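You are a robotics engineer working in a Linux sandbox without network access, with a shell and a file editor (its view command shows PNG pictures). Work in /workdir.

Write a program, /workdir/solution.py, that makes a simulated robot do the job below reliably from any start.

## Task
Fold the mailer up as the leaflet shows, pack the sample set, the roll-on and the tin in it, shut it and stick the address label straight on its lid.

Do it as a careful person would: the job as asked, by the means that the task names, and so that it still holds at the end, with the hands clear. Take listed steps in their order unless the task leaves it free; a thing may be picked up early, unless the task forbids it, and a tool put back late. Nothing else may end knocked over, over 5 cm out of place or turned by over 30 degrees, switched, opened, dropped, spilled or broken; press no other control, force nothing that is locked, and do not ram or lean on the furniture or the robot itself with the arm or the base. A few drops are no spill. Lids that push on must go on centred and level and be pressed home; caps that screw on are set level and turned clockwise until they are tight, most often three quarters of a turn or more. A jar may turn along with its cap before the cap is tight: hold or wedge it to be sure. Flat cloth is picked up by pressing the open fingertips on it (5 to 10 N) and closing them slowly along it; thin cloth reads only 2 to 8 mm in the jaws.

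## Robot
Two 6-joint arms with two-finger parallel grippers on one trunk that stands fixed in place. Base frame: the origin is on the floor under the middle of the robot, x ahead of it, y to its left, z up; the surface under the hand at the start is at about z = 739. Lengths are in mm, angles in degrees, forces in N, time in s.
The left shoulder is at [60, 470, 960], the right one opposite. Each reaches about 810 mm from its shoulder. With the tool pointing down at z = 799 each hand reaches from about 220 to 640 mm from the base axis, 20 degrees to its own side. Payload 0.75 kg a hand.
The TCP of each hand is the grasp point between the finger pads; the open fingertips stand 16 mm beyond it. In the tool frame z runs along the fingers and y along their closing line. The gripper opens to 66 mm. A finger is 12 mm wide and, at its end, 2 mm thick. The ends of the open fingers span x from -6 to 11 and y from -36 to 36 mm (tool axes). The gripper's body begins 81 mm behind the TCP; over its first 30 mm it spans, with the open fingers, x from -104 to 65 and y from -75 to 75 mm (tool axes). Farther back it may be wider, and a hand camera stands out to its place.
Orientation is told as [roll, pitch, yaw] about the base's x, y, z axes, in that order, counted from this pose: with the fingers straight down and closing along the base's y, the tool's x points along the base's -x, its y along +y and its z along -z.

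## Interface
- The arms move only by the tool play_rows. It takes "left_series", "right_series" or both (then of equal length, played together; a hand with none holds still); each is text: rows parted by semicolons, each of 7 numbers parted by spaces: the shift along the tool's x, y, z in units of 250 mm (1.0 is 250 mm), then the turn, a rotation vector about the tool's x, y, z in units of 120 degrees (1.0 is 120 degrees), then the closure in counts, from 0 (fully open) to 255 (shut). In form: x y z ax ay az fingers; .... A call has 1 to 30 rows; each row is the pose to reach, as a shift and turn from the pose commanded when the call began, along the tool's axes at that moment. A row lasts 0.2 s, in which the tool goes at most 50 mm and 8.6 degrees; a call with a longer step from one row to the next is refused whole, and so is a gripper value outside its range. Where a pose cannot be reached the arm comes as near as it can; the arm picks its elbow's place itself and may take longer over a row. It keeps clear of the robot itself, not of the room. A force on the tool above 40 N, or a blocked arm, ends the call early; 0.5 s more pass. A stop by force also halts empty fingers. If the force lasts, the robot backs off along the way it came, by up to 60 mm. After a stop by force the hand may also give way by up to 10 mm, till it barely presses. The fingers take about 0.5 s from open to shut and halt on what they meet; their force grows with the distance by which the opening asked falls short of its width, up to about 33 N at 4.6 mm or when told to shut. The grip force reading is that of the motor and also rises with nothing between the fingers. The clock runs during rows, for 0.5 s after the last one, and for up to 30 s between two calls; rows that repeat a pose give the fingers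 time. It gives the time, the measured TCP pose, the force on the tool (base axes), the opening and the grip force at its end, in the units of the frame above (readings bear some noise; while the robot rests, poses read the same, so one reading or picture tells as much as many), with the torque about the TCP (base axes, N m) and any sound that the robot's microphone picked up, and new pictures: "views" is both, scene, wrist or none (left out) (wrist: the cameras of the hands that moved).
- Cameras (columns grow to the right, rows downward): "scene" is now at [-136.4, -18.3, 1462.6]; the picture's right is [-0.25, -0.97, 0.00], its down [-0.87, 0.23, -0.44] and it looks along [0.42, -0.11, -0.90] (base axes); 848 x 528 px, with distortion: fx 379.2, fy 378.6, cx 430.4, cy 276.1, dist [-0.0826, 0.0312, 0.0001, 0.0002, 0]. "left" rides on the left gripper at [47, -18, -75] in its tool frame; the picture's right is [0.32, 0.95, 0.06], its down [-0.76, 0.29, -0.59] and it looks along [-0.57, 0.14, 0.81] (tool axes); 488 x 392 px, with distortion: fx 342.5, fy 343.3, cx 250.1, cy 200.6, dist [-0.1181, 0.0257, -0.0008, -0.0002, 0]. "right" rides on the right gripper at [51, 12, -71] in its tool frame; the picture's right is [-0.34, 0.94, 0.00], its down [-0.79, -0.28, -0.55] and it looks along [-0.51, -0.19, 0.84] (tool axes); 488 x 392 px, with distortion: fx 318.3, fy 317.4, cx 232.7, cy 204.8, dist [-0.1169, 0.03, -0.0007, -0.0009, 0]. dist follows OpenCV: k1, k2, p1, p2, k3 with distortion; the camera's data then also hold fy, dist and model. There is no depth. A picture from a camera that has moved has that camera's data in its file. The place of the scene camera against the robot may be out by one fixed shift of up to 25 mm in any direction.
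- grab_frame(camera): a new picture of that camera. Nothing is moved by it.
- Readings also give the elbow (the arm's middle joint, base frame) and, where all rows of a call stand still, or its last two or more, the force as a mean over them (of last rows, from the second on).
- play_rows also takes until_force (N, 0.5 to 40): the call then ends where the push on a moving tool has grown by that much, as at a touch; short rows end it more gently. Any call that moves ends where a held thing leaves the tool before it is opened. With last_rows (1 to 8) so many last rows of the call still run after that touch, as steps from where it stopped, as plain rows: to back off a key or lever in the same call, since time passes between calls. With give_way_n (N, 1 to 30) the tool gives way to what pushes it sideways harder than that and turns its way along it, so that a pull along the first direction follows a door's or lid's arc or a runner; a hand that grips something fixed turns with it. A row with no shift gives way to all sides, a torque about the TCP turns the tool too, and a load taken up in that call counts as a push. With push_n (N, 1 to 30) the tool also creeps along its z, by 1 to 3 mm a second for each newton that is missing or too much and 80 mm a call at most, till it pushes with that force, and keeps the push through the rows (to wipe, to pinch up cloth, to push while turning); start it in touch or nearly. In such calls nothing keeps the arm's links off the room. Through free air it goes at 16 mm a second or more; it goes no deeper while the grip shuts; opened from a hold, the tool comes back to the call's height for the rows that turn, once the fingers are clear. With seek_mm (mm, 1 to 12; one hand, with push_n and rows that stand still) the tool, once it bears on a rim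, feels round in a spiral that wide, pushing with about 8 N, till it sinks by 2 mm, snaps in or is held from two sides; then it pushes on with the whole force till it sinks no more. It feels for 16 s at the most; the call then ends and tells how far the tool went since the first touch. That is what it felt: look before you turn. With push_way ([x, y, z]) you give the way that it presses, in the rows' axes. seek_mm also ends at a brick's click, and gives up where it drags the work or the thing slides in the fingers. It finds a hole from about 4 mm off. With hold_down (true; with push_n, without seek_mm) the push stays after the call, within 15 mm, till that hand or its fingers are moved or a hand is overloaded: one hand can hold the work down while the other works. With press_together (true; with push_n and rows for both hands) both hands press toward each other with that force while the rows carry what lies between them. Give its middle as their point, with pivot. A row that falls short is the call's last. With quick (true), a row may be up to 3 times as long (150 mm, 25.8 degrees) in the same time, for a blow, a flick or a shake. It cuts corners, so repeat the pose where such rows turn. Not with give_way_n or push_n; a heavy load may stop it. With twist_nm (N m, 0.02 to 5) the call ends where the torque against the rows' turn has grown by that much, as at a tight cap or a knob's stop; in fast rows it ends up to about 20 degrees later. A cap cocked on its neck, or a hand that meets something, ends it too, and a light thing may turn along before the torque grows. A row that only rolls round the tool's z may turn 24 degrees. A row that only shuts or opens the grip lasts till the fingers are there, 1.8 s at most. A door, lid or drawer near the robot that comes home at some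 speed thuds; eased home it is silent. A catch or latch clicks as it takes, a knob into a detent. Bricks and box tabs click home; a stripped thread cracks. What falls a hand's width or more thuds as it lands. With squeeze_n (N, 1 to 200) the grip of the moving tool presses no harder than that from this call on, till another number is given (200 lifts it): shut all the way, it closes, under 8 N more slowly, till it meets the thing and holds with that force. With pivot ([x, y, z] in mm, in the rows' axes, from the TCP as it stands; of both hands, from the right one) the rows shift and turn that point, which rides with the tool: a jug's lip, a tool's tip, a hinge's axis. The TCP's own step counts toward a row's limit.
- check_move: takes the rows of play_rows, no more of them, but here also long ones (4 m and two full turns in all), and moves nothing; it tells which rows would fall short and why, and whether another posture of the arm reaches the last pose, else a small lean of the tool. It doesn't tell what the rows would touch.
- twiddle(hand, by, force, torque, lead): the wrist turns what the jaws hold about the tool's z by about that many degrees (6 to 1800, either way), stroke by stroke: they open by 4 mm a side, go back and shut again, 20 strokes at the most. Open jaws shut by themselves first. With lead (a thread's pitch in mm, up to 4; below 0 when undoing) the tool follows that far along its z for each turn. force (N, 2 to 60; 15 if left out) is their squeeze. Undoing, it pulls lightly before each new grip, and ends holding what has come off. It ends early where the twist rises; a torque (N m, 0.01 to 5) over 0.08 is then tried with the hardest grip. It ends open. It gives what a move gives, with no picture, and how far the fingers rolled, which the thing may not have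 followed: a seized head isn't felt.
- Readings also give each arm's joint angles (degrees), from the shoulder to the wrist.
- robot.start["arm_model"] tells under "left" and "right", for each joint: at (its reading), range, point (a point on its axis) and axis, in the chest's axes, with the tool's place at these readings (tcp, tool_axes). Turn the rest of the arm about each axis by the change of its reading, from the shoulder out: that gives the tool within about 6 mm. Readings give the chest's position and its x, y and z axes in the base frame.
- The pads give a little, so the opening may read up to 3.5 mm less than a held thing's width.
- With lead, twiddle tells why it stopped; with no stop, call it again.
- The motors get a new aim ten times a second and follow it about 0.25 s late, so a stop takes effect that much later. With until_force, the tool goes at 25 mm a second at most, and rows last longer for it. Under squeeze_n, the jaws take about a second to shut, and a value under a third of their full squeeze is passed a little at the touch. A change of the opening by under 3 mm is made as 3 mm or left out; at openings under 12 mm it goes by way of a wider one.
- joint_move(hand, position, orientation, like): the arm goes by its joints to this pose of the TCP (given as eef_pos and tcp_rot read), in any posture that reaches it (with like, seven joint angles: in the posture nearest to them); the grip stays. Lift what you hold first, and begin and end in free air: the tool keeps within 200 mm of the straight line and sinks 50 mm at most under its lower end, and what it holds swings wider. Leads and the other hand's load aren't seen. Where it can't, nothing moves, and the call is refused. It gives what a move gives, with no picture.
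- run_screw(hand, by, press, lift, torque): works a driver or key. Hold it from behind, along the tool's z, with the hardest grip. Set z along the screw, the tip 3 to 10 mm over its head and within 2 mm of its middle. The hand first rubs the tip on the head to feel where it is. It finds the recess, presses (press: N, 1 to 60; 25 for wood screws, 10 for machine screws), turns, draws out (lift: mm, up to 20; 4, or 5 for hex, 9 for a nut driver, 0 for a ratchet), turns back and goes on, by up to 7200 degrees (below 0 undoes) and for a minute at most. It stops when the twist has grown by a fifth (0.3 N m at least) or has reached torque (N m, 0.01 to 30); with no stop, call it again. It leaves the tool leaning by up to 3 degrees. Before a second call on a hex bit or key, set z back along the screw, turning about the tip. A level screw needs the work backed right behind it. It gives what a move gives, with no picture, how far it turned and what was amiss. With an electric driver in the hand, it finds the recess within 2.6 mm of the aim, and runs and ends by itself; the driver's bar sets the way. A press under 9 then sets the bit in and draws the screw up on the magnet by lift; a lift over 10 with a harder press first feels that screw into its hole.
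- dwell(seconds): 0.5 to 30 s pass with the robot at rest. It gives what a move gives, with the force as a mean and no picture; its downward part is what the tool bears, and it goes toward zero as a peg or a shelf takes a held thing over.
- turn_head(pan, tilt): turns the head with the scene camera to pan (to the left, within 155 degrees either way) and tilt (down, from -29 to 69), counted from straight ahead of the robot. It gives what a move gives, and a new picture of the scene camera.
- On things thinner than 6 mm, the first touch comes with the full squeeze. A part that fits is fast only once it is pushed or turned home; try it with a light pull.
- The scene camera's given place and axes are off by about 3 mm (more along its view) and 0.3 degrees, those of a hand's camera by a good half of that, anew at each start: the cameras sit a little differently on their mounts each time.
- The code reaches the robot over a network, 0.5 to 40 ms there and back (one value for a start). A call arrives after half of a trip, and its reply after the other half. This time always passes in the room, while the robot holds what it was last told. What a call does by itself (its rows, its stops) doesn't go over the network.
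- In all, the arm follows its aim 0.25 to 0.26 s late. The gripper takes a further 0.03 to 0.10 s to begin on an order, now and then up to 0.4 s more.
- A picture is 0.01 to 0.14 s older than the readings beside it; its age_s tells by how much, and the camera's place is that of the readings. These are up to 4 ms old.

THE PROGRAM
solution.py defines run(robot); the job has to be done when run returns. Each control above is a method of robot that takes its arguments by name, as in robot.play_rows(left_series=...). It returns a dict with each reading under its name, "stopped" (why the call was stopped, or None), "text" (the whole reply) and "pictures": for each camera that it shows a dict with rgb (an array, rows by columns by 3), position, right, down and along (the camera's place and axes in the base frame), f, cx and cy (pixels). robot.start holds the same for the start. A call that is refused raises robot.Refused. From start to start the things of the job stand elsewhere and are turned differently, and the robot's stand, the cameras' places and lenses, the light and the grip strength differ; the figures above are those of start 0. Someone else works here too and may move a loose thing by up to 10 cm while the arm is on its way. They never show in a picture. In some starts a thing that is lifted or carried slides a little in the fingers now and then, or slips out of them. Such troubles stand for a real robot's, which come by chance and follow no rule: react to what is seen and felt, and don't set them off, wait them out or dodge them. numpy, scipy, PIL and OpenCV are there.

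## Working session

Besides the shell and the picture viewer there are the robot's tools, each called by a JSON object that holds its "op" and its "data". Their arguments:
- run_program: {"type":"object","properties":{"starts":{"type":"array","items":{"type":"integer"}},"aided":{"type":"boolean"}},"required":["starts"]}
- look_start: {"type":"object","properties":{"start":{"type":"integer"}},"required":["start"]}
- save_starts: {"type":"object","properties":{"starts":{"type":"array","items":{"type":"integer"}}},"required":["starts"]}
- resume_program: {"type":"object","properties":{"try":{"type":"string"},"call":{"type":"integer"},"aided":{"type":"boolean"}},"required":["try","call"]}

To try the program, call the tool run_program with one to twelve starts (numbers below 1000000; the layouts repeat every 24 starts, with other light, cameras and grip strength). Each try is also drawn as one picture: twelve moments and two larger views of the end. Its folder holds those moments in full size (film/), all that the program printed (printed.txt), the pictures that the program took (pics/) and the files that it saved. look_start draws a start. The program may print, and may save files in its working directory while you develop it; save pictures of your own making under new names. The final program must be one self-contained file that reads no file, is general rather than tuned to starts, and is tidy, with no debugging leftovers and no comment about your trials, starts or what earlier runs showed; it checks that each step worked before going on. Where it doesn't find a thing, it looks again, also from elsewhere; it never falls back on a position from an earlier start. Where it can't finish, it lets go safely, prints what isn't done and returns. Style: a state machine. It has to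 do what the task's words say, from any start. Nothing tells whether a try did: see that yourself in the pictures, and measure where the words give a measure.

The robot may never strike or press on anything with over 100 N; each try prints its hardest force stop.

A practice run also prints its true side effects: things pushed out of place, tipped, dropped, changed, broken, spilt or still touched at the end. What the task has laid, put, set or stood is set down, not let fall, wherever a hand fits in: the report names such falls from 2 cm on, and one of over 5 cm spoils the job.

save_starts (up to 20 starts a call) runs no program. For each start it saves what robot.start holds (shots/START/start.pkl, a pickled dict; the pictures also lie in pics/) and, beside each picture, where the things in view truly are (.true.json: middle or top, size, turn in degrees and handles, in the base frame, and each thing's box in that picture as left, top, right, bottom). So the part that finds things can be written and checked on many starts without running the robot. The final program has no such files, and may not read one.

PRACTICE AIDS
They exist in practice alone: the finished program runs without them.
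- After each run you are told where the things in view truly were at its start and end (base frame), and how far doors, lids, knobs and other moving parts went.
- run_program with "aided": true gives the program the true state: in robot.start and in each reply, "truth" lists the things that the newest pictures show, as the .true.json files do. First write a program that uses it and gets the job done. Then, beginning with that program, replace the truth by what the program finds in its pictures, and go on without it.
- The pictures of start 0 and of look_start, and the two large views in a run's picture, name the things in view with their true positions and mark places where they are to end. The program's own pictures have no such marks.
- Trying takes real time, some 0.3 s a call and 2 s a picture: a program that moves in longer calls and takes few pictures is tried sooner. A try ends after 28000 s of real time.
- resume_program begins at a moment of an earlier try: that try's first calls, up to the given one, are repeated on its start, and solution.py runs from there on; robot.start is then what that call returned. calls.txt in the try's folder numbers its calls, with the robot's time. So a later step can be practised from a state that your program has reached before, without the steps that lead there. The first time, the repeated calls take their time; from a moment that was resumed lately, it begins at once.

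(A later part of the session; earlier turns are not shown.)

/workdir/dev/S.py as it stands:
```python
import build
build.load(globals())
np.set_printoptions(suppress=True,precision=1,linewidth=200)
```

```bash
cd /workdir/dev; cat src/50_eyes.py; sed -n 1,150p src/60_hands.py
```

```text
# ---------------------------------------------------------------- keeping track of things

GOODS_AREA = Grid((160, -200), (700, 440), 2.5)
LABEL_AREA = Grid((270, -620), (670, -170), 2.5)
FAIR_SUPPORT, GOOD_SUPPORT = 0.52, 0.62
HEAD_POSES = ((0, 55), (-12, 60), (12, 50))
# The left hand's spin and place, from where it looks over the table.
LOOKOUTS = ((0, 330, 440), (180, 400, 270), (150, 360, 190), (0, 340, 220))
# The left hand's spin, lean and heading of lean, the point of the blank that its camera looks at, and the distance.
CALIBRATION_VIEWS = (
    (0, 28, 90, 60, 130, 300), (0, 0, 0, 120, 110, 230), (0, 52, 90, 90, 90, 270), (-45, 45, 70, 150, 100, 240),
    (-90, 50, 90, 60, 110, 240), (-90, 20, 60, 120, 110, 200), (-90, 0, 0, 60, 150, 200), (90, 25, 90, 60, 60, 260),
    (180, 25, 90, 20, 160, 220), (180, 50, 90, 40, 100, 260), (180, 25, 180, 120, 110, 240))


def aloft(side, axes, x=340, y=300):
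    return Way(pose((x, SIDES[side] * y, 240), axes), FULL_OPENING)


class Eyes:
    """What the cameras have shown of the mailer, the goods, the label and the table."""

    def __init__(self, rig):
        self.rig = rig
        self.scene = pose((0, 0, -ROUGH_TABLE_HEIGHT))
        self.mailer = Mailer(spot(320, 0))
        self.goods, self.packed = {}, {}
        self.label = self.table_edge = self.leaflet = None

    def picture(self, camera):
        arm = self.rig.arms.get(camera)
        if arm:
            self.rig.wait(0.5)
        picture = Picture(self.rig.call("grab_frame", camera=camera)["pictures"][camera])
        picture.T = arm.pose @ arm.camera if arm else self.scene @ picture.T
        return picture

    def clear_view(self, side):
        self.rig.swing(side, [aloft(side, attitude(), 330, 440)])

    def find_blank(self):
        """Finds the flat mailer, and by it where the scene camera is over the table."""
        for pan, tilt in HEAD_POSES:
            self.rig.call("turn_head", pan=pan, tilt=tilt)
            picture = self.picture("scene")
            given = picture.T
            blank = match_outline(Mailer(spot(320, 0)), picture, range(-60, 61, 4), 320)
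            fit = fit_camera(picture, blank, [20, 20, 20, 0.25, 0.25, 0.25, 4], (8, 6, 4, 3, 2, 2))
            if fit.support > 0.5:
                self.scene = picture.T @ inverse(given) @ self.scene
                self.mailer = blank.moved(blank.place @ spot(0, 0, fit.values[6]))
                return
        raise Trouble("the flat mailer is not seen")

    def sight_blank(self, side):
        """Looks at the blank from many postures of an arm. Gives the joint angles and camera poses."""
        arm, s, sights = self.rig.arms[side], SIDES[side], []
        for spin, lean, toward, u, v, distance in CALIBRATION_VIEWS:
            axes = attitude(s * spin, lean, s * toward)
            position = apply(self.mailer.place, (u, s * v, 0)) - axes @ (distance * vec(-sin(21), 0, cos(21)) + arm.camera[:3, 3])
            least_height = LABEL.height + 45 - (hand_points(FULL_OPENING) @ axes[2]).min()
            way = Way(pose(np.maximum(position, (290, -999, least_height)), axes), FULL_OPENING)
            try:
                if arm.room(arm.q, [arm.aim, way]) < 5:
                    self.rig.move(side, aloft(side, arm.aim.pose[:3, :3]))
                    self.rig.swing(side, [aloft(side, axes), way])
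                self.rig.move(side, way)
            except Trouble:
                continue
            picture = self.picture(side)
            aim_camera(picture, self.mailer)
            for reaches in ((20, 14, 10, 6), (5, 4, 3)):
                fit = fit_camera(picture, self.mailer, [20, 20, 20, 4, 4, 4], reaches)
            if fit.support > 0.45:
                sights.append((arm.q, picture.T, fit.information))
        self.rig.move(side, aloft(side, arm.aim.pose[:3, :3]))
        self.clear_view(side)
        return sights

    def calibrate_arms(self):
        """Measures both arms against the blank, then lays the table's frame as near to the base frame as they allow."""
        arms = self.rig.arms.values()
        for arm in arms:
            sights = self.sight_blank(arm.side)
            check(len(sights) >= 6 and calibrate(arm, sights) < 0.8, f"the {arm.side} camera's views of the blank do not agree")
        shift = spot(*-np.mean([apply(arm.footing, (350, 0, ROUGH_TABLE_HEIGHT))[:2] - (350, 0) for arm in arms], 0))
        self.scene, self.mailer = shift @ self.scene, self.mailer.moved(shift @ self.mailer.place)
        for arm in arms:
            arm.footing, arm.aim = shift @ arm.footing, arm.aim.carried(shift)
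        measured = self.mailer.place
        check(gap(self.observe().place, measured)[0] < 3, "the blank has moved while the arms were measured against it")

    def search_near(self, solid, picture, reach):
        """Finds a solid near where it is thought to be, and keeps it the same way round."""
        middle, yaw = solid.place[:2, 3], heading(solid.place[:3, 0])
        fit = best_fit([fit_solid(solid, picture), find_solid(solid, picture, Grid(middle - reach, middle + reach + 1, 2))])
        if fit.support < FAIR_SUPPORT:
            return None
        place = fit.shape.place
        return fit.shape.moved(spot(*place[:2, 3], yaw + (not solid.round) * wrap(heading(place[:3, 0]) - yaw, 180)))

    def seek(self, name, solid, grid, side, *taken):
        """Finds a solid in the pictures taken or with the scene camera. Till it is plain to see, a free hand goes round and looks."""
        def pictures():
            yield from taken
            yield self.picture("scene")
            for spin, x, y in LOOKOUTS:
                self.rig.swing(side, [aloft(side, attitude(SIDES[side] * spin), x, y)])
                yield from map(self.picture, ("scene", side))

        fits = []
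        for picture in pictures():
            fits.append(find_solid(solid, picture, grid))
            if fits[-1].support > GOOD_SUPPORT:
                break
        best = best_fit(fits)
        check(best.support > FAIR_SUPPORT, f"the {name} is not seen")
        return best.shape

    def find_label(self):
        self.clear_view("right")
        self.label = self.seek("label", LABEL, LABEL_AREA, "right")

    def survey_table(self):
        self.goods = {name: self.seek(name, solid, GOODS_AREA, "left") for name, solid in GOODS.items()}
        self.find_label()
        picture = self.picture("scene")
        x, y, _ = np.concatenate([*self.mailer.corners(), *(solid.corners() for solid in self.goods.values())]).max(0)
        edge, clarity = find_line(picture, (450, 0), 0, 400, (y - 20, 500))
        self.table_edge = edge if clarity > 0.19 else spot(450, y + 10)
        foot, clarity = find_line(picture, (0, -40), -90, 300, (x - 20, 740))
        self.leaflet = foot if clarity > 0.19 else spot(x + 15, 0, -90)

    def review_goods(self):
        """Looks whether any of the goods on the table lies elsewhere by now."""
        picture = self.picture("scene")
        for name, solid in self.goods.items():
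            if not self.search_near(solid, picture, 12):
                fit = find_solid(solid, picture, GOODS_AREA)
                self.goods[name] = fit.shape if fit.support > GOOD_SUPPORT else solid

    def note_packed(self):
        """What has slipped from the fingers into the mailer counts as packed."""
        for name, solid in list(self.goods.items()):
            place = inverse(self.mailer.place) @ solid.place
            if np.all(np.abs(place[:2, 3]) < (56, 86)):
                self.packed[name] = self.goods.pop(name).moved(place)

    def look_inside(self):
        """Measures with the left hand's camera where the packed goods lie on the mailer's floor."""
        place = self.observe("left").place
        picture = self.picture("left")
        picture.T = pose((0, 0, -CARD)) @ picture.T
        for name, solid in self.packed.items():
            found = self.search_near(solid.moved(place @ solid.place), picture, 22)
            self.packed[name] = found.moved(inverse(place) @ found.place) if found else solid

    def expect(self, folds):
        self.mailer = self.mailer.folded(folds)

    def observe(self, side=None, *loose):
        """Looks at the mailer with the scene camera and one hand's. The loose folds may be at any angle."""
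        pictures = [self.picture(camera) for camera in (side, "scene") if camera]
        fit = track_mailer(self.mailer, pictures, loose)
        check(fit.support > 0.25, "the mailer is not recognised")
        self.mailer = fit.shape
        return self.mailer

    def obstacles(self):
        """Boxes (frame, low and high corner) round the robot's deck, the leaflet, the mailer's panels and the goods."""
        boxes = {"deck": (self.rig.arms["left"].footing, (0, -600, 0), DECK_CORNER),
                 "leaflet": (self.leaflet @ pose(axes=turn("x", -20)), (-600, 0, -50), (600, 200, 400))}
        for frame, (name, panel) in zip(self.mailer.frames, PANELS.items()):
            boxes[name] = (frame, (*panel.outline.min(0), 0), (*panel.outline.max(0), CARD))
        for name, solid in self.goods.items():
            boxes[name] = (solid.place, (*5 - solid.size / 2, 0), (*solid.size / 2 - 5, solid.height))
        return boxes
# ---------------------------------------------------------------- handwork on the mailer

CREASE_STIFFNESS = 0.024
SETTING_TIME = 8
FULL_SQUEEZE = 200
RIDING_LEAN = 69
HOLDING_FORCE = {Hold.BACK_WALL: 11, Hold.FRONT_WALL: 18}


def spring_force(name, fold, rest, radius):
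    """About how hard a panel pushes back, at this distance from its crease."""
    return CREASE_STIFFNESS * PANELS[name].width * np.clip(fold - rest, 0, 8 + 0.4 * fold) / radius


def set_after(fold):
    """About where a crease comes to rest after it has been held at this fold."""
    return 0.68 * (fold - 19)


def on_face(mailer, name, point, axes, gap=0.0):
    """The shut fingertips against the outer face of a panel, at a point of the blank. The axes are in the mailer's frame."""
    frame, axes = mailer.frame(name), mailer.place[:3, :3] @ axes
    bulge = np.abs(frame[:3, 2] @ axes) @ (6, 2, 0)
    return fingertip_at(apply(frame, (*point, -bulge - gap)), axes)


def astride(way, frame, gap):
    """Keeps the leading fingertip of this way where it is, and opens the jaws till the other is behind a panel."""
    axes, tip = way.pose[:3, :3], apply(way.pose, (0, 0, FINGERTIP))
    slope = axes[:, 1] @ frame[:3, 2]
    opening = np.clip((apply(inverse(frame), tip)[2] + gap) / abs(slope), 0, FULL_OPENING)
    return fingertip_at(tip, axes, opening, np.sign(slope)).pushing(way.push)


def pinching(mailer, name, point, spin, opening=0.0, skew=0.0):
    """The fingers on both faces of a panel, pointing at its crease, with their ends on a point of the blank."""
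    axes = turn("z", skew) @ attitude(spin, 90, heading(PANELS[name].outward))
    return fingertip_at((*point, CARD / 2), axes, opening).carried(mailer.frame(name))


class Hands:
    """Comings, goings and holds of the hands. Ways are drawn up in the mailer's frame."""

    def __init__(self, rig, eyes):
        self.rig = rig
        self.arms = rig.arms
        self.eyes = eyes

    @property
    def mailer(self):
        return self.eyes.mailer

    def tip(self, point, axes, opening=0.0, finger=0):
        return fingertip_at(point, axes, opening, finger).carried(self.mailer.place)

    def clearance(self, way, *but):
        """How far (mm) the hand stays from the things round it."""
        gaps = []
        for name, (frame, low, high) in self.eyes.obstacles().items():
            points = apply(inverse(frame) @ way.pose, hand_points(way.opening))
            gaps.append(99 if name in but else np.linalg.norm(points - np.clip(points, low, high), axis=1).min())
        return min(gaps)

    def reaching(self, side, point, spin, veer=0.0):
        """Tool axes for a fingertip at this point of the table: leant toward the shoulder as far as the reach asks."""
        back = self.arms[side].shoulder - point[:2]
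        return attitude(spin, np.interp(np.linalg.norm(back), (540, 690), (0, 50)), heading(back) + veer)

    def station(self, side, way):
        """The same attitude at the hand's waiting place, where it has room to turn."""
        return Way(pose((350, np.clip(self.mailer.place[1, 3], -60, 60) + SIDES[side] * 280, 230), way.pose[:3, :3]), way.opening)

    def round_lid(self, side, way):
        """Out to the side from a way, from where the station can be reached without meeting the upright lid."""
        s, (_, y, z) = SIDES[side], way.pose[:3, 3]
        return way.shifted((0, s * max(0, 270 - s * (y - np.clip(self.mailer.place[1, 3], -60, 60))), max(0, 130 - z)))

    def prepare(self, side, *ways):
        if self.arms[side].hold:
            self.release(side)
        self.rig.swing(side, [self.station(side, ways[0]), *ways])

    def approach(self, side, plan, *loose):
        """Takes the hand to the first way of a plan (lists of ways), looks from there and draws the plan up afresh."""
        ways = sum(plan(), [])
        self.prepare(side, *ways)
        self.rig.move(side, ways[0])
        self.eyes.observe(side, *loose)
        check(gap(plan()[0][0].pose, ways[0].pose)[0] < 50, "the mailer is no longer as it was")
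        return plan()

    def leave(self, side, *ways, looking_at=None):
        """Follows these ways, looks how the folds that are named (with the angles hoped for) stand, and goes to the station."""
        arm, station = self.arms[side], self.station(side, ways[-1])
        self.rig.move(side, *ways)
        if looking_at:
            self.eyes.expect(looking_at)
            self.eyes.observe(side, *looking_at)
        if arm.room(arm.q, [arm.aim, station]) > 0:
            self.rig.move(side, station)
        else:
            self.rig.swing(side, [station])

    def release(self, side):
        """Unloads a hand, opens it unless it only presses, and takes it away."""
        arm = self.arms[side]
        hold, arm.hold = arm.hold, None
        way = Way(arm.pose, arm.aim.opening)
        if gap(way.pose, self.station(side, way).pose)[0] < 30:
            return
        free = way if hold == Hold.PRESS else way.opened(max(way.opening, arm.opening + 16))
        self.rig.move(side, way, free, squeeze_n=FULL_SQUEEZE)
        clear = np.clip(200 - way.pose[2, 3], 0, 110)
        away = free.raised(clear) if way.pose[2, 2] < -0.85 else free.withdrawn(0.8 * clear)
        self.leave(side, away, self.round_lid(side, away))

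    def hold_down(self, side, point, axes, force, opening=0.0):
        def plan():
            return [[self.tip(point, axes, opening).raised(height) for height in (110, 0)]]

        self.touch_down({side: self.approach(side, plan)[0][-1]}, force)
        self.arms[side].hold = Hold.PRESS

    def hold_wall_top(self, side):
        s = SIDES[side]
        if not self.arms[side].hold:
            self.hold_down(side, (-30, s * 89.5, 78), attitude(-s * 90, 35, s * 90), 16, 30)

    def touch_down(self, ways, force, height=110):
        """Sets the fingertips down and presses from where they have come to rest."""
        self.rig.move_both({side: [*map(way.raised, (height, 12, 4, 1.5)), way.raised(1.5).pushing((0, 0, -5))] for side, way in ways.items()})
        self.rig.move_both({side: [Way(self.arms[side].pose, way.opening).pushing((0, 0, -force))] for side, way in ways.items()})

    def drag(self, sides, start, goal):
        """Slides what these hands press on or grip from one place on the table to another."""
        paths = {}
        for side in sides:
            ways = [self.arms[side].aim.carried(blend(start, goal, t) @ inverse(start)) for t in np.linspace(0, 1, 7)]
            paths[side] = [b.pushing((0, 0, -6) + 2.5 * unit(b.pose[:3, 3] - a.pose[:3, 3])) for a, b in zip(ways, ways[1:])]
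        self.rig.move_both(paths, speed=50)


class Folding(Hands):
    """The motions that fold the mailer."""

    def slide_blank(self, goal):
        """Slides the blank over the table with a fingertip of each hand."""
        holds = {}
        for side, s in SIDES.items():
            on_wall, on_ear = apply(self.mailer.place, [(30, s * 150, CARD), (100, s * 125, CARD)])
```

```bash
cd /workdir/dev; cat src/40_finding.py; cat exp.py; cat harness.py; cat ov fin show; cat ed.py
```

```text
# ---------------------------------------------------------------- finding things in pictures

class Grid:
    """Points over a part of the table. Rows follow x and columns y."""

    def __init__(self, low, high, step):
        self.low, self.step = vec(*low), step
        self.xy = np.stack(np.meshgrid(*(np.arange(a, b, step) for a, b in zip(low, high)), indexing="ij"), -1)

    def points(self, z=0.0):
        return np.insert(self.xy.astype(float), 2, z, -1)

    def cover(self, polygons):
        mask = np.zeros(self.xy.shape[:2], np.uint8)
        for corners in polygons:
            cells = ((np.asarray(corners)[:, :2] - self.low) / self.step)[:, ::-1]
            cv2.fillConvexPoly(mask, cv2.convexHull(np.clip(cells, -9999, 9999).round().astype(np.int32)), 1)
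        return mask


def rectangle(length, width):
    return np.array([(1, 1), (-1, 1), (-1, -1), (1, -1)]) * (length / 2, width / 2)


@dataclass
class Solid:
    """A flat-topped thing: a box, a round tin, or the label on its feeder."""

    size: np.ndarray
    height: float
    rim: Cue
    foot: Cue = Cue.HIDDEN
    round: bool = False
    place: np.ndarray = field(default_factory=lambda: np.eye(4))

    @property
    def outline(self):
        if self.round:
            return self.size[0] / 2 * np.array([(cos(angle), sin(angle)) for angle in range(0, 360, 10)])
        return rectangle(*self.size)

    def corners(self, z=0.0):
        return apply(self.place, np.insert(self.outline, 2, z, 1))

    def edges(self):
        """Marks along the top's outline, then along the foot's."""
        first = self.corners()
        second = np.roll(first, -1, 0)
        count = 36 // len(first)
        foot = np.concatenate([first + (second - first) * (i + 1) / (count + 1) for i in range(count)])
        along = np.tile((second - first) / np.linalg.norm(second - first, axis=1, keepdims=True), (2 * count, 1))
        return np.concatenate([foot + (0, 0, self.height), foot]), along, np.cross(along, (0, 0, 1))

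    def seen_in(self, picture):
        points, _, outward = self.edges()
        near = np.sum((picture.eye - points) * outward, 1) > 0.1 * np.linalg.norm(picture.eye - points, axis=1)
        top = np.arange(len(points)) < len(points) / 2
        return np.zeros_like(points), np.where(top, np.where(near & bool(self.foot), Cue.BRIGHT, self.rim), np.where(near, self.foot, Cue.HIDDEN))

    def moved(self, place):
        return replace(self, place=place)

    def turned(self, degrees):
        return self.moved(self.place @ spot(0, 0, degrees))

    def varied(self, change):
        return replace(self, place=self.place @ spot(*change[:3]), size=self.size + change[3:5], height=self.height + change[5])


GOODS = {
    "sample set": Solid(vec(85, 52), 16, Cue.SHADE, Cue.DARK),
    "roll-on": Solid(vec(91, 30), 16, Cue.PALE, Cue.GREEN),
    "tin": Solid(vec(49, 49), 16, Cue.BRIGHT, round=True),
}
LABEL = Solid(vec(80, 56), 75.5, Cue.PAPER)
LABEL_GRIP = 29


def solid_candidates(solid, picture, middles, count):
    """The places on a grid at which the picture shows most of the solid's outline."""
    margin = math.ceil(np.linalg.norm(solid.size) / 2 / middles.step)
    grid = Grid(middles.low - margin * middles.step, middles.xy[-1, -1] + (margin + 0.5) * middles.step, middles.step)
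    toward_eye = picture.eye[:2] - grid.xy
    levels = [(grid.points(z), cue) for z, cue in ((solid.height, solid.rim), (0, solid.foot)) if cue]
    levels = [(picture.project(points), [picture.project(points + step) for step in grid.step * np.eye(3)[:2]], cue) for points, cue in levels]
    shown = []
    for angle in range(0, 360, 15):
        responses = [picture.response(cue, px, (by_x - px) * cos(angle) + (by_y - px) * sin(angle)) for px, (by_x, by_y), cue in levels]
        response = np.where(toward_eye @ (cos(angle), sin(angle)) > 0, responses[-1], responses[0])
        shown.append(np.clip(response, -0.5, 1))
    rows, columns = middles.xy.shape[:2]
    yaws = [0] if solid.round else range(-90, 90, 5)
    scores = np.zeros((len(yaws), rows, columns), np.float32)
    for score, yaw in zip(scores, yaws):
        points, _, outward = solid.moved(spot(0, 0, yaw)).edges()
        for (i, j), direction in zip((points[points[:, 2] == 0, :2] / grid.step).round().astype(int) + margin, outward):
            score += shown[round(heading(direction) / 15) % len(shown)][i:i + rows, j:j + columns]
    best, candidates = scores.max(0), []
    for _ in range(count):
        cell = np.unravel_index(best.argmax(), best.shape)
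        candidates.append(solid.moved(spot(*middles.xy[cell], yaws[scores[(slice(None), *cell)].argmax()])))
        best[np.linalg.norm(middles.xy - middles.xy[cell], axis=-1) < min(15, rows * middles.step / 8)] = 0
    return candidates


def fit_solid(solid, picture):
    """Fits a solid to the picture. Its support is the less for clutter round it, and for colours of other things on it."""
    pixel = np.linalg.norm(solid.place[:3, 3] - picture.eye) / picture.K[0, 0]
    reaches = [max(2, round(millimetres / pixel)) for millimetres in (5, 4, 2.5, 2)]
    fit = fit_edges(solid.varied, [5, 5, 5, *(0.03 * solid.size), 0.5], [picture], reaches)
    points, _, outward = fit.shape.edges()
    outermost = (np.sum((picture.eye - points) * outward, 1) > 0) == (np.arange(len(points)) >= len(points) / 2)
    around = picture.project(points + outward * (4 + 2 * pixel))[outermost]
    within = picture.project(points - outward * (1 + pixel))[outermost]
    foreign = picture.card | (picture.green > 0.12 * picture.level) & (solid.foot != Cue.GREEN)
    clutter, stain = np.mean(picture.at(picture.busy, around)), np.mean(picture.at(foreign, within) - picture.at(foreign, around))
    return replace(fit, support=fit.support * (1 - 0.5 * clutter) * np.interp(stain, (0.15, 0.5), (1, 0.7)))


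def best_fit(fits):
    return max(fits, key=lambda fit: fit.support)


def find_solid(solid, picture, grid):
    """The best fit of a solid within a part of the table."""
    return best_fit(fit_solid(candidate, picture) for candidate in solid_candidates(solid, picture, grid, 6))


def fit_held_label(label, pinch, picture):
    """Fits the label's shift, turn, droop and height against the place where it is pinched."""
    def build(change):
        droop = pose((0, 0, change[4]), turn("y", 6 + change[3]))
        return replace(label, height=0, place=pinch @ spot(*change[:3]) @ droop @ spot(LABEL_GRIP, 0))

    def fitted(guess):
        fit = fit_edges(lambda change: build(guess + change), [5, 5, 6, 3, 1.5], [picture], (14, 10, 6, 4, 3))
        return replace(fit, values=guess + fit.values)

    guesses = [vec(0, shift, yaw, 0, 0) for shift in (0, -8, 8) for yaw in (0, -12, 12, -24, 24)]
    return best_fit(map(fitted, guesses))


def match_outline(mailer, picture, yaws, reach):
    """Shifts and turns the mailer over the table till it best covers the card in the picture."""
    span, step = 440, 4
    middle = apply(mailer.place, (110, 0, 0))[:2]
    points = Grid(middle - span - reach, middle + span + reach - 1, step).points()
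    px = picture.project(points)
    near = (picture.eye[2] / np.linalg.norm(points - picture.eye, axis=-1)) ** 2 * ((points - picture.eye) @ picture.T[:3, 2] > 20)
    votes = np.float32((2 * picture.at(picture.card, px) - 1) * (1 - picture.at(picture.dark, px)) * picture.holds(px) * near)
    matches = []
    for yaw in yaws:
        turned = mailer.moved(mailer.place @ spot(0, 0, yaw))
        shadows = [picture.eye + (corners - picture.eye) * picture.eye[2] / np.maximum(picture.eye[2] - corners[:, 2:], 1)
                   for corners in turned.corners()]
        cover = np.float32(Grid(middle - span, middle + span - 1, step).cover(shadows))
        _, score, _, cell = cv2.minMaxLoc(cv2.matchTemplate(votes, cover, cv2.TM_CCORR))
        matches.append((score, turned.moved(spot(*(vec(*cell)[::-1] * step - reach)) @ turned.place)))
    return max(matches, key=lambda match: match[0])[1]


def find_line(picture, middle, direction, length, offsets):
    """The clearest straight edge on the table near this direction, as a frame whose x runs along it, and its clarity."""
    lines = []
    for yaw in np.arange(direction - 10, direction + 10, 0.25):
        frame = spot(*middle, yaw)
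        points = apply(frame, Grid((-length / 2, offsets[0]), (length / 2, offsets[1]), 2).points())
        px = picture.project(points)
        response = picture.response(Cue.BRIGHT, px, picture.project(points + 3 * frame[:3, 1]) - px)
        response = np.clip(response, -0.3, 0.3) * (picture.at(picture.blocked | picture.card, px) == 0)
        clarity = np.mean([np.abs(part.mean(0)) for part in np.array_split(response, 8)], 0)
        lines.append((frame @ spot(0, offsets[0] + 2 * clarity.argmax()), clarity.max()))
    return max(lines, key=lambda line: line[1])


def fit_mailer(mailer, pictures, loose=(), reaches=(6, 4, 3, 2, 2)):
    """Fits the mailer's place, its front and back wall and the loose folds to the pictures."""
    names = list({"front wall": 0, "back wall": 0, "lid": 0, **dict.fromkeys(loose)})

    def build(change):
        return mailer.moved(mailer.place @ spot(*change[:3])).folded({name: mailer.folds[name] + more for name, more in zip(names, change[3:])})

    return fit_edges(build, [8, 8, 4] + [6 if name in loose else 1.5 for name in names], pictures, reaches)


def sweep_fold(mailer, pictures, name):
    """The mailer with this fold at the angle that the pictures bear out best."""
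    def score(angle, slack):
        return likeness(mailer.folded({name: angle}), pictures, slack) - min(4, 0.15 * abs(angle - mailer.folds[name]))

    def refined(angle):
        return angle + fit_edges(lambda change: mailer.folded({name: angle + change[0]}), [4], pictures, (4, 2)).values[0]

    angles = np.arange(-20 if "ear" in name else 0, 121, 4)
    scores = np.pad([score(angle, 2.2) for angle in angles], 1, constant_values=-np.inf)
    peaks = np.flatnonzero((scores[1:-1] >= scores[:-2]) & (scores[1:-1] >= scores[2:]))
    candidates = [mailer.folds[name], *angles[peaks[np.argsort(-scores[peaks + 1])[:3]]]]
    return mailer.folded({name: max(map(refined, candidates), key=lambda angle: score(angle, 1.5))})


def aim_camera(picture, blank):
    """Turns a hand's camera about the wrist till the card that its picture shows lies roughly on the blank."""
    grid, wrist = Grid((-200, -700), (900, 700), 3), pose((0, 0, -100))
    cover = grid.cover(blank.corners())
    px = 10 * np.argwhere(picture.blocked[::10, ::10] == 0)[:, ::-1]
    px = px[picture.rays(px) @ picture.T[2, :3] < -0.35]
    rays, votes = picture.rays(px), 2 * picture.at(picture.card, px) - 1

    def overlap(T):
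        points = T[:2, 3] - rays @ T[:2, :3].T * (T[2, 3] / (rays @ T[2, :3]))[:, None]
        return votes @ map_coordinates(cover, ((points - grid.low) / grid.step).T, order=0)

    turns = itertools.product(steps(-10, 10, 1.25), steps(-10, 10, 1.25), steps(-9, 9, 3))
    picture.T = max((picture.T @ wrist @ pose(axes=from_rotvec(swing)) @ inverse(wrist) for swing in turns), key=overlap)


def fit_camera(picture, blank, spread, reaches):
    """Puts the picture's camera where the blank shows it to be. A seventh value of the spread lets the blank turn."""
    given = picture.T
    fit = fit_edges(lambda change: blank.moved(given @ inverse(nudged(given, change)) @ blank.place @ spot(0, 0, sum(change[6:]))),
                    spread, [picture], reaches)
    picture.T = nudged(given, fit.values)
    return fit


def calibrate(arm, sights):
    """Sets the arm's joint offsets, footing and camera mount from where its camera was seen to be. Gives the misfit."""
    offsets, footing, camera, middle = arm.offsets, arm.footing, arm.camera, spot(350, 0)
    spread = np.r_[[2.0] * 6, 15, 15, 15, 0.15, 0.15, 0.3, 1.5, 1.5, 2, 0.2, 0.2, 0.2]
    floor = np.diag([0.3, 0.3, 0.3, 0.1, 0.1, 0.1]) ** 2
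    weights = [np.linalg.cholesky(np.linalg.inv(2 * np.linalg.inv(information + 1e-4 * np.eye(6)) + floor)).T for _, _, information in sights]

    def misfits(change):
        arm.offsets = offsets + change[:6]
        arm.footing = nudged(middle, change[6:]) @ inverse(middle) @ footing
        arm.camera = nudged(camera, change[12:])
        errors = [inverse(seen) @ arm.pose_at(q) @ arm.camera for q, seen, _ in sights]
        return np.concatenate([W @ np.r_[error[:3, 3], rotvec(error[:3, :3])] for W, error in zip(weights, errors)] + [change / spread])

    remaining = misfits(least_squares(misfits, np.zeros(len(spread)), loss="soft_l1", f_scale=2, x_scale=spread).x)
    arm.aim = Way(arm.pose, arm.aim.opening)
    return np.median(np.abs(remaining))


def track_mailer(mailer, pictures, loose):
    """The fit of the mailer to the pictures, the last of which is the scene camera's. The loose folds may be at any angle."""
    def settled(guess):
        fit = fit_mailer(guess, pictures)
        guess = fit.shape
        for name in loose:
            guess = sweep_fold(guess, pictures, name)
        return fit_mailer(guess, pictures, loose, (3, 2, 2)) if loose else fit

    fit = settled(mailer)
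    elsewhere = match_outline(fit.shape, pictures[-1], range(-45, 46, 3), 160)
    if np.any(np.greater(gap(elsewhere.place, fit.shape.place), (6, 4))):
        fit = max(fit, settled(fit_mailer(mailer.moved(elsewhere.place), pictures[-1:]).shape), key=lambda fit: likeness(fit.shape, pictures, 1.5))
    return fit


def coverage(mailer, picture):
    """Grows with the card in the picture that the mailer covers, and falls with all else that it covers."""
    step = max(2, round(6 * picture.K[0, 0] / np.linalg.norm(picture.eye - mailer.place[:3, 3])))
    px = step * np.argwhere(picture.blocked[::step, ::step] == 0)[:, ::-1]
    outline = picture.project(mailer.edges()[0])
    px = px[np.all((px > outline.min(0)) & (px < outline.max(0)), 1)]
    covered = np.isfinite(mailer.first_hit(picture.eye, apply(picture.T, picture.rays(px)))) if len(px) else []
    return np.sum(2 * picture.at(picture.card, px[covered]) - 1)


def likeness(mailer, pictures, slack):
    return agreement(mailer, pictures, slack) + 0.2 * sum(coverage(mailer, picture) for picture in pictures)
import S,os; S.TRIES=4; TEyes.cheat=False
rig,J=start(robot)
x=rig.truth['address label']['centre'][0]
force={491:45,426:35,409:25,459:65}
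for k,l in force.items():
    if abs(x-k)<3: S.PEELING_LEANS=[l]; print('LEAN',l)
J.until='LAY_OUT'; J.run()
L=J.labelling; rig.split=2; rig.after=lambda h:rig.call('grab_frame',camera=h) and None
p=L.peeling
L.peeling=lambda l:(print('\nlean',l,end=''),p(l))[1]
J.peel_label(); rig.split=0
def rel(tag):
    rig.wait(.5); rig.call('grab_frame',camera='right'); rig.call('grab_frame',camera='scene'); t=rig.truth['address label']
    pinch=rig.arms['right'].pose@pose((0,0,FINGERTIP),attitude(-90,90,180).T)
    print('\nREL',tag,rig.n,apply(inverse(pinch),apply(rig.W,t['centre'])-(0,0,rig.tz)),t['yaw'],t['tilt'],rig.truth['label feeder']['centre'])
rel('peeled')
arm=rig.arms['right']; down=[L.laying(-20,150),L.laying(-20,128)]
if arm.room(arm.q,[arm.aim,*down])<2: rig.swing('right',[L.station('right',down[0]),*down])
rig.move('right',*down); rel('laying')
L.prepare('left',L.dabbing(25).withdrawn(105)); rig.move('left',L.dabbing(25).withdrawn(105)); print('\nINSPECT',showp(L.inspect_label()))
# tracing and truth stand-ins (development only)
from S import *
import sys, pickle, time
def short(n): return ''.join(w[0] for w in n.split()) if ' ' in n else n
def showp(P): return '(%.0f %.0f y%.0f'%(*P[:2,3],round(heading(P[:3,0]))+0.)+(' t%.0f)'%np.degrees(np.arccos(P[2,2])) if P[2,2]<.9996 else ')')
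def show(M): return showp(M.place)+' '+' '.join('%s:%.0f'%(short(n),a) for n,a in M.folds.items() if abs(a)>1.5)
def iv(v): return ','.join('%.0f'%x for x in np.round(v)+0.)
def caller(skip=('30_motion','harness')):
    f=sys._getframe(1)
    while f.f_back and (any(s in f.f_code.co_filename for s in skip) or f.f_code.co_name in('each','<lambda>','<listcomp>','<dictcomp>','approach','leave','prepare')): f=f.f_back
    return '%s:%d'%(f.f_code.co_name,f.f_lineno)
class TRig(Rig):
    def __init__(s,robot):
        s.n=0; s.truth={}; s.tz=None; s.last={}; s.quiet=False; s.local=type(robot).__name__=='Fake'; s.W=np.eye(4); super().__init__(robot); s.note(robot.start)
    def note(s,r):
        for t in r.get('truth',[]): s.truth[t['name']]=dict(t,n=s.n)
        if s.tz is None and 'mailer' in s.truth: s.tz=s.truth['mailer']['centre'][2]-1.5
    def real(s):
        if s.local: return s.robot.mailer()
        m=s.truth['mailer']; M=Mailer(s.W@pose(vec(*m['centre'])-(0,0,s.tz+1.5),turn('z',m['yaw']+90)@turn('x',m['tilt'])))
        for n,t in s.truth.items():
            if 'now' in t and n[7:] in PANELS: M.folds[n[7:]]=t['now']
        return M
    keep=None; was={}
    def call(s,c,**a):
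        if not s.local:
            with open('states.pkl','ab') as g: pickle.dump(dict(n=s.n,arms=s.arms,truth=s.truth,tz=s.tz,W=s.W,clicks=s.clicks,keep=s.keep() if s.keep else None),g)
        try: r=super().call(c,**a)
        except Refusal as e: print('\n   REFUSED',caller(),str(e)[:200],end=''); raise
        s.n+=1; s.note(r); s.t=r.get("time_s",getattr(s,"t",0))
        if s.quiet and not r.get('stopped') or c=='grab_frame' or c=='dwell' and a['seconds']<1 and not r.get('heard'): return r
        o='  %d %.0fs %s'%(s.n,r.get('time_s',0),caller()); M=s.real() if s.local or 'mailer' in s.truth else None
        if M is not None:
            now={'place':showp(M.place),**{short(n):'%s:%.0f'%(short(n),round(v)+0.) for n,v in M.folds.items()}}
            for n in (*GOODS,'address label'):
                if n in s.truth: t=s.truth[n]; now[n]='%s(%s y%.0f t%.0f)'%(n[:4],iv(apply(s.W,t['centre'])-(0,0,s.tz)),t['yaw'],t['tilt'])
            o+=' '+' '.join(v for k,v in now.items() if s.last.get(k,k+':0')!=v); s.last=now
        if s.local: o+=' | '+' '.join('%s=%.0f'%kv for kv in s.robot.touch.items() if kv[1]>.05 and not abs(kv[1]-s.was.get(kv[0],0))<.35*kv[1]); s.was=dict(s.robot.touch); o=o+' '+r['text']; s.robot.touch={}
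        else:
            ex={k:r[k] for k in r if not k.startswith(('left_','right_','chest','head','time','text','truth','pictures','stops','stopped')) and 'allow a turn' not in k}
            if ex: o+=' '+str(ex)
        if r.get('stopped'): o+=' (left tool)' if 'left the tool' in r['stopped'] else ' STOPPED '+r['stopped'][:90]
        if c=='joint_move': o+=' q '+iv(s.arms[a['hand']].q)
        print('\n'+o,end=''); return r
    split=0; after=None
    def move_both(s,paths,*a,**k):
        n=max(map(len,paths.values()))
        if s.split and n>s.split+1:
            for i in range(0,n,s.split):
                s.move_both({h:p[i:i+s.split] or p[-1:] for h,p in paths.items()},*a,**k)
                if s.after: s.after(list(paths)[0])
            return
        try: super().move_both(paths,*a,**k)
        finally:
            if not s.quiet:
                for h in paths: arm=s.arms[h]; print(' [%s lag %s F %s o%.0f]'%(h[0].upper(),iv(arm.lag),iv(arm.force),arm.opening),end='')
def flatten(M): return M.moved(spot(*M.place[:2,3],heading(M.place[:3,0])))
class TEyes(Eyes):
    cheat=True
    def picture(s,camera):
        P=super().picture(camera); r=s.rig; d=dict(r.reply['pictures'][camera]); d['rgb']=cv2.imencode('.png',d['rgb'])[1]; P.id='k_%03d_%s.pkl'%(r.n,camera)
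        pickle.dump(dict(pic=d,T=P.T,cam=camera,truth=dict(r.truth),W=r.W,tz=r.tz,by=caller(('30_motion','harness','50_eyes')),mailer=(s.mailer.place,s.mailer.folds),arms={h:dict(pose=a.pose,q=a.q,opening=a.opening,points=apply(a.footing,a.joints.forward(a.q+a.offsets)[1])) for h,a in r.arms.items()}),open(P.id,'wb'))
        s.ids=getattr(s,'ids',[])+[P.id]; return P
    def calibrate_arms(s):
        s.rig.quiet=True
        try: super().calibrate_arms()
        finally: s.rig.quiet=False
    def sight_blank(s,side):
        r=super().sight_blank(side); print('\n# sights',side,len(r),end=''); s.gauge=True; return r
    def observe(s,side=None,*loose):
        r=s.rig; prior=s.mailer; s.ids=[]; n0=r.n
        if getattr(s,'gauge',0) and 'mailer' in r.truth: r.W=np.eye(4); r.W=pose((*(prior.place-r.real().place)[:2,3],0)); s.gauge=False; print('\n# gauge',iv(r.W[:2,3]),end='')
        t=time.process_time()
        try: M=super().observe(side,*loose)
        finally:
            T=r.real() if 'mailer' in r.truth else None; fresh=[n for n in PANELS if r.truth.get('mailer '+n,{}).get('n',-1)>n0]; by=caller(('30_motion','harness','50_eyes'))
            with open('obs.pkl','ab') as g: pickle.dump(dict(n=r.n,by=by,ids=s.ids,prior=(prior.place,prior.folds),loose=loose,true=T and (T.place,T.folds),fresh=fresh),g)
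        o='\n# %d %s'%(r.n,by)
        if T:
            d=inverse(T.place)@M.place; o+=' '+showp(T.place)+' '+' '.join('%s:%.0f'%(short(n),T.folds[n]) for n in PANELS if n in loose or n in fresh and abs(T.folds[n]-prior.folds[n])>4)
            o+=' ERR '+iv([*d[:2,3],heading(d[:3,0])])+' '+' '.join('%s%+.0f'%(short(n),M.folds[n]-T.folds[n]) for n in fresh if abs(M.folds[n]-T.folds[n])>5)
            if s.cheat: s.mailer=flatten(T).folded({n:prior.folds[n] for n in PANELS if n not in fresh})
        else: o+=' '+showp(M.place)+' '+' '.join('%s:%.0f'%(short(n),M.folds[n]) for n in PANELS if n in loose or abs(M.folds[n]-prior.folds[n])>4)
        print(o,end=''); return s.mailer
    def tell(s,f,solid,what):
        r=s.rig; n=next((n for n,g in GOODS.items() if (g.rim,g.foot,g.round)==(solid.rim,solid.foot,solid.round)),'address label'); o='\n# %s %s '%(what,n)
        if f: o+=showp(f.place)
        if f and n in r.truth: t=r.truth[n]; o+=' ERR '+iv([*(f.place[:2,3]-apply(r.W,t['centre'])[:2]),0 if f.round else wrap(heading(f.place[:3,0])-t['yaw']-90*(n not in GOODS),180)])
        print(o,end=''); return f
    def search_near(s,solid,picture,reach): return s.tell(super().search_near(solid,picture,reach),solid,picture.id[2:-4])
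    def seek(s,name,solid,*a): return s.tell(super().seek(name,solid,*a),solid,'seek')
class LocalEyes(Eyes):
    def picture(s,c): return type('P',(),dict(T=np.eye(4)))
    def observe(s,*a): s.mailer=flatten(s.rig.real()); return s.mailer
    def seek(s,name,solid,*a):
        b=s.rig.robot.d.body(name); return replace(solid,place=spot(*b.xpos[:2]*1000,heading(b.xmat.reshape(3,3)[:,0])))
    def search_near(s,solid,*a): return s.seek(next(n for n,g in GOODS.items() if g.rim==solid.rim),solid)
class TJob(Job):
    until=None
    def step(s):
        if s.state.name==s.until: s.state=State.DONE; return
        s.rig.keep=lambda:dict(eyes={k:v for k,v in s.eyes.__dict__.items() if k!='rig'},state=s.state.name,job={k:v for k,v in s.__dict__.items() if k not in('rig','eyes','state','failures','visits','until') and not isinstance(v,Hands)})
        print('\n## %d %.0fs %s '%(s.rig.n,getattr(s.rig,"t",0),s.state.name),end=''); super().step()
    def let_go(s,*a): print('#! recover',end=''); super().let_go(*a)
def start(robot,run=None,n=None):
    if run is None: rig=TRig(robot); return rig,TJob(rig,TEyes(rig))
    with open(f'/workdir/runs/{run}/states.pkl','rb') as g:
        while True:
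            d=pickle.load(g)
            if d['n']==n: break
    rig=TRig.__new__(TRig); k=d.pop('keep'); rig.__dict__.update(d,robot=robot,reply=robot.start,last={},quiet=False,local=False); rig.note(robot.start)
    e=TEyes(rig); e.__dict__.update(k['eyes']); J=TJob(rig,e); J.__dict__.update(k['job']); J.state=State[k['state']]; return rig,J
def local(k=0,items=None,**kw):
    import sim,viz
    st,tr,tz=viz.shot(k); L=spot(*tr['address label']['centre'][:2],tr['address label']['yaw']+90); FD=L@spot(43,0)
    its=[(n,(items or {}).get(n[:1],(*tr[n]['centre'][:2],tr[n]['yaw'])),tr[n]['size']) for n in GOODS]
    f=sim.Fake(**{'place':(*tr['mailer']['centre'][:2],tr['mailer']['yaw']+90),'feeder':(*FD[:2,3],heading(FD[:3,0])),'items':its,**kw}); rig=TRig(f)
    for a in rig.arms.values(): a.aim=Way(a.pose,66)
    e=LocalEyes(rig); e.observe(); e.label=replace(LABEL,place=L); e.table_edge,e.leaflet=pickle.load(open('lines.pkl','rb'))[k]
    e.goods={n:e.seek(n,replace(g,size=vec(*tr[n]['size'][:2]))) for n,g in GOODS.items()}
    return f,rig,TJob(rig,e)
def qrange(f):
    for h in SIDES: q=np.array(f.qlog[h]); print('\n',h,q.min(0).round(),q.max(0).round(),'min|j5|',abs(q[:,4]).min().round(),end='')
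def qs(arm,ways,seed=(0,50,0),every=1):
    import copy
    a=copy.copy(arm); a.joints=copy.copy(arm.joints); a.joints.range=arm.joints.range.copy(); a.joints.range[[3,5]]=(-999,999); q=vec(45,35,85,*seed); o=[]
    for i,w in enumerate(ways):
        q,m=a.angles_for(w.pose,q)
        if i%every==0 or i==len(ways)-1: o.append(iv(q)+('!%.0f'%m if m>1 else ''))
    print(arm.side,'  '.join(o))
_c=Arm.commands
def commands(s,ways):
    q=s.q; Q=[]
    for w in ways: q=s.angles_for(w.pose,q)[0]; Q.append(q)
    Q=np.array([s.q]+Q); lo,hi=s.joints.range.T; room=np.minimum(Q-lo,hi-Q).min(0); jump=abs(np.diff(Q,axis=0)).max()
    if room.min()<4 or jump>35: print('\n#! %s %s room j%d %.0f jump %.0f'%(s.side,caller(),room.argmin()+1,room.min(),jump),end='')
    return _c(s,ways)
Arm.commands=commands
#!/usr/bin/env python3
import sys,re,glob
for f in sorted(glob.glob('/workdir/runs/%s*/out.txt'%sys.argv[1]),key=lambda r:int(r.split('start')[1].split('/')[0])):
    t=open(f,errors='ignore').read(); n=0; o=[]
    for m in re.finditer(r'(?m)^(?:  |## )(\d+) |([A-Z_]{4,}: .*|letting go.*|[A-Za-z]*Error.*|^END.*)',t):
        if m[1]: n=m[1]
        else: o.append('%s %s'%(n,m[2].replace('the move was stopped: ','')[:130]))
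    print(f.split('/')[3],'; '.join(o))
#!/usr/bin/env python3
# final true state of runs
import sys,glob; sys.path.insert(0,'/workdir/dev')
from harness import *
for run in sorted(glob.glob('/workdir/runs/%s*'%sys.argv[1]),key=lambda r:int(r.split('start')[1])):
    with open(run+'/states.pkl','rb') as g:
        try:
            while True: d=pickle.load(g)
        except EOFError: pass
    r=TRig.__new__(TRig); r.__dict__.update(d,local=False); M=r.real(); o=[]
    for n in (*GOODS,'address label'):
        t=r.truth[n]; o.append('%s(%s y%.0f t%.0f)'%(n[0],iv(apply(inverse(M.place),apply(r.W,t['centre'])-(0,0,r.tz))),wrap(t['yaw']-heading(M.place[:3,0])+90*(n not in GOODS),180),t['tilt']))
    txt=open(run+'/out.txt',errors='ignore').read()
    print(run[14:],showp(M.place),*('%s:%.0f'%(short(n),a) for n,a in M.folds.items() if abs(a-90)>3 and n!='floor'),*o,'thuds',txt.count('thud'),'stops',txt.count('STOPPED'))
#!/bin/bash
awk -v a=$2 -v b=$3 '{n=($1=="#"||$1=="##")?$2:$1; if(n+0>0)m=n+0; if(m>=a&&m<=b)print}' /workdir/runs/$1/out.txt | cut -c1-${4:-190}
# helper: replace a def (function or method) in a source file by name, or append to the last class
import re,textwrap
def put(path,src):
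    path='/workdir/dev/src/'+path; s=open(path).read()
    for m in re.finditer(r'(?ms)^( *)def (\w+)\(.*?(?=^\1def |\Z)',src):
        ind,name,new=m.group(1),m.group(2),m.group(0).rstrip()+'\n'
        o=re.search(r'(?m)^%sdef %s\(.*\n(?:(?:%s .*)?\n)*'%(ind,name,ind),s)
        if o: old=o.group(0); s=s[:o.start()]+new+old[len(old.rstrip())+1:]+s[o.end():]
        else: s=s.rstrip()+('\n\n' if ind else '\n\n\n')+new
    open(path,'w').write(s)
def drop(path,*names):
    path='/workdir/dev/src/'+path; s=open(path).read()
    for n in names:
        s,k=re.subn(r'(?m)^( *)def %s\(.*\n(?:(?:\1 .*)?\n)*'%n,'',s); assert k==1,n
    open(path,'w').write(s)
def sub(path,*pairs):
    path='/workdir/dev/src/'+path; s=open(path).read()
    for a,b in zip(pairs[::2],pairs[1::2]): assert a in s,a; s=s.replace(a,b)
    open(path,'w').write(s)
```

```bash
cd /workdir/dev; cat t51.py; cat t32b.py; cat t30.py; ls ../runs | tail -20
```

```text
# feasibility of peeling by lean
from t32 import *
J=setup(0); a=J.rig.arms['right']; L=J.labelling; e=J.eyes; e.goods={}; e.mailer=Mailer(PACKING_PLACE).folded({n:90 for n in PANELS if n!='floor'})
def best(x,y,yaw):
    e.label=LABEL.moved(spot(x,y,yaw))
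    for lean in PEELING_LEANS:
        W=sum(L.peeling(lean),[])
        if min(map(L.clearance,W))>0 and a.can_follow([L.station('right',W[0]),*W]): return lean
    return 0
for k in range(24):
    t=viz.shot(k)[1]['address label']; print(k,iv([*t['centre'][:2],t['yaw']+90]),best(*t['centre'][:2],t['yaw']+90),end=' | ')
print()
for x in (270,300,330,360,390,600,660): print(x,*('/'.join('%2d'%best(x,y,yaw) for yaw in (-35,0,25)) for y in (-540,-450,-350,-250)),sep='   ')
# kinematic dry run of parking and packing, with clearance along all rows
from t32 import *
class Dry(Rig):
    def call(s,*a,**k): pass
    def swing(s,side,ways): a=s.arms[side]; a.q=a.posture_for(ways); a.aim=Way(ways[0].pose,a.aim.opening); a.command=a.holding
    def move_both(s,paths,speed=160,**k):
        for side,ws in in_rows(paths,{h:s.arms[h].aim for h in paths},speed).items():
            a=s.arms[side]; ob=s.J.eyes.obstacles(); by=caller(('30_motion','t32b'))
            for w in ws:
                q,m=a.angles_for(w.pose,a.q); check(m<2,'no reach '+by); a.q=q; s.t+=.2; s.tc+=.2*(a.hold==Hold.GOODS)
                for n,(F_,lo,hi) in ob.items():
                    if n in GOODS or s.J.eyes.mailer.folds['back wall']<45 and n in PANELS or n=='floor': continue
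                    p=apply(inverse(F_)@w.pose,hand_points(max(w.opening,a.opening*(a.hold==Hold.GOODS)))); d=np.linalg.norm(p-np.clip(p,lo,hi),axis=1).min()
                    if d<s.near.get((by,short(n)),6): s.near[by,short(n)]=d
            a.aim=ws[-1]; a.opening=ws[-1].opening or s.w
def dry(k,offs=None,moved=None):
    J=setup(k); rig=J.rig; rig.__class__=Dry; rig.J=J; rig.near={}; rig.t=rig.tc=0; rig.w=0; e=J.eyes; C=J.carrying; del C.park
    if offs is not None: rig.arms['left'].offsets=offs
    def look(n): rig.w=e.goods[n].size[1]; J.log.append(n[0]+showp(e.goods[n].place)); return e.goods[n]
    C.look_closely=look; e.look_inside=lambda:None; J.folding.release=lambda s:None; dn=C.draw_nearer
    C.draw_nearer=lambda n,*a:(J.log.append('DRAW '+n[0]+showp(e.goods[n].place)),dn(n,*a))[1]
    try:
        for i in range(12):
            if J.lay_out()!=State.LAY_OUT: break
        e.mailer=Mailer(PACKING_PLACE).folded(BOX); J.log.append('PACK')
        if moved: moved(e)
        while J.pack()==State.PACK: pass
    except Trouble as t: J.log.append('TROUBLE %s'%t)
    print(k,'%.0fs carry %.0fs'%(rig.t,rig.tc),*(l for l in J.log if V or l[0].isupper()),*('%s/%s=%.0f'%(*k,d) for k,d in rig.near.items()),flush=True)
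V=len(sys.argv)>2
if __name__=='__main__':
    for k in eval(sys.argv[1]): dry(k,vec(-1,0,0,2,2,0))
from harness import *
import glob
class R: start={}
def load(run,n): return start(R,run,n)
if __name__=='__main__':
  for run in sorted(glob.glob('../runs/05[89]*')):
    try: rig,J=load(run[8:],130)
    except EOFError: continue
    print(run[8:],[a.offsets.round(1) for a in rig.arms.values()])
  rig,J=load('059_start2',326); H=J.folding
  for a in rig.arms.values(): a.offsets=np.zeros(6)
  for side,pl in (('right',(398,40)),('right',(398,110)),('right',(385,-10)),('left',(385,-10))):
    J.eyes.mailer=J.eyes.mailer.moved(spot(*pl)); s=SIDES[side]
    W=[H.side_finger(side,1,*k) for k in ((260,8,25,0),(225,36,42,0),(135,83,60,35),(86,86,69,58),(86,70,35,20),(90,60,15,10),(90,54,0,10),(90,12,0,10),(90,140,0,10))]; W.append(H.station(side,W[-1]))
    for seed in ((-150,-50,20),(30,50,-160)): qs(rig.arms[side],W,seed)
067_start77
068_start12
068_start13
068_start14
068_start15
068_start16
068_start17
068_start18
068_start19
068_start20
068_start21
068_start22
068_start23
070_start12
070_start16
070_start17
070_start22
071_start12
071_start16
071_start17
```

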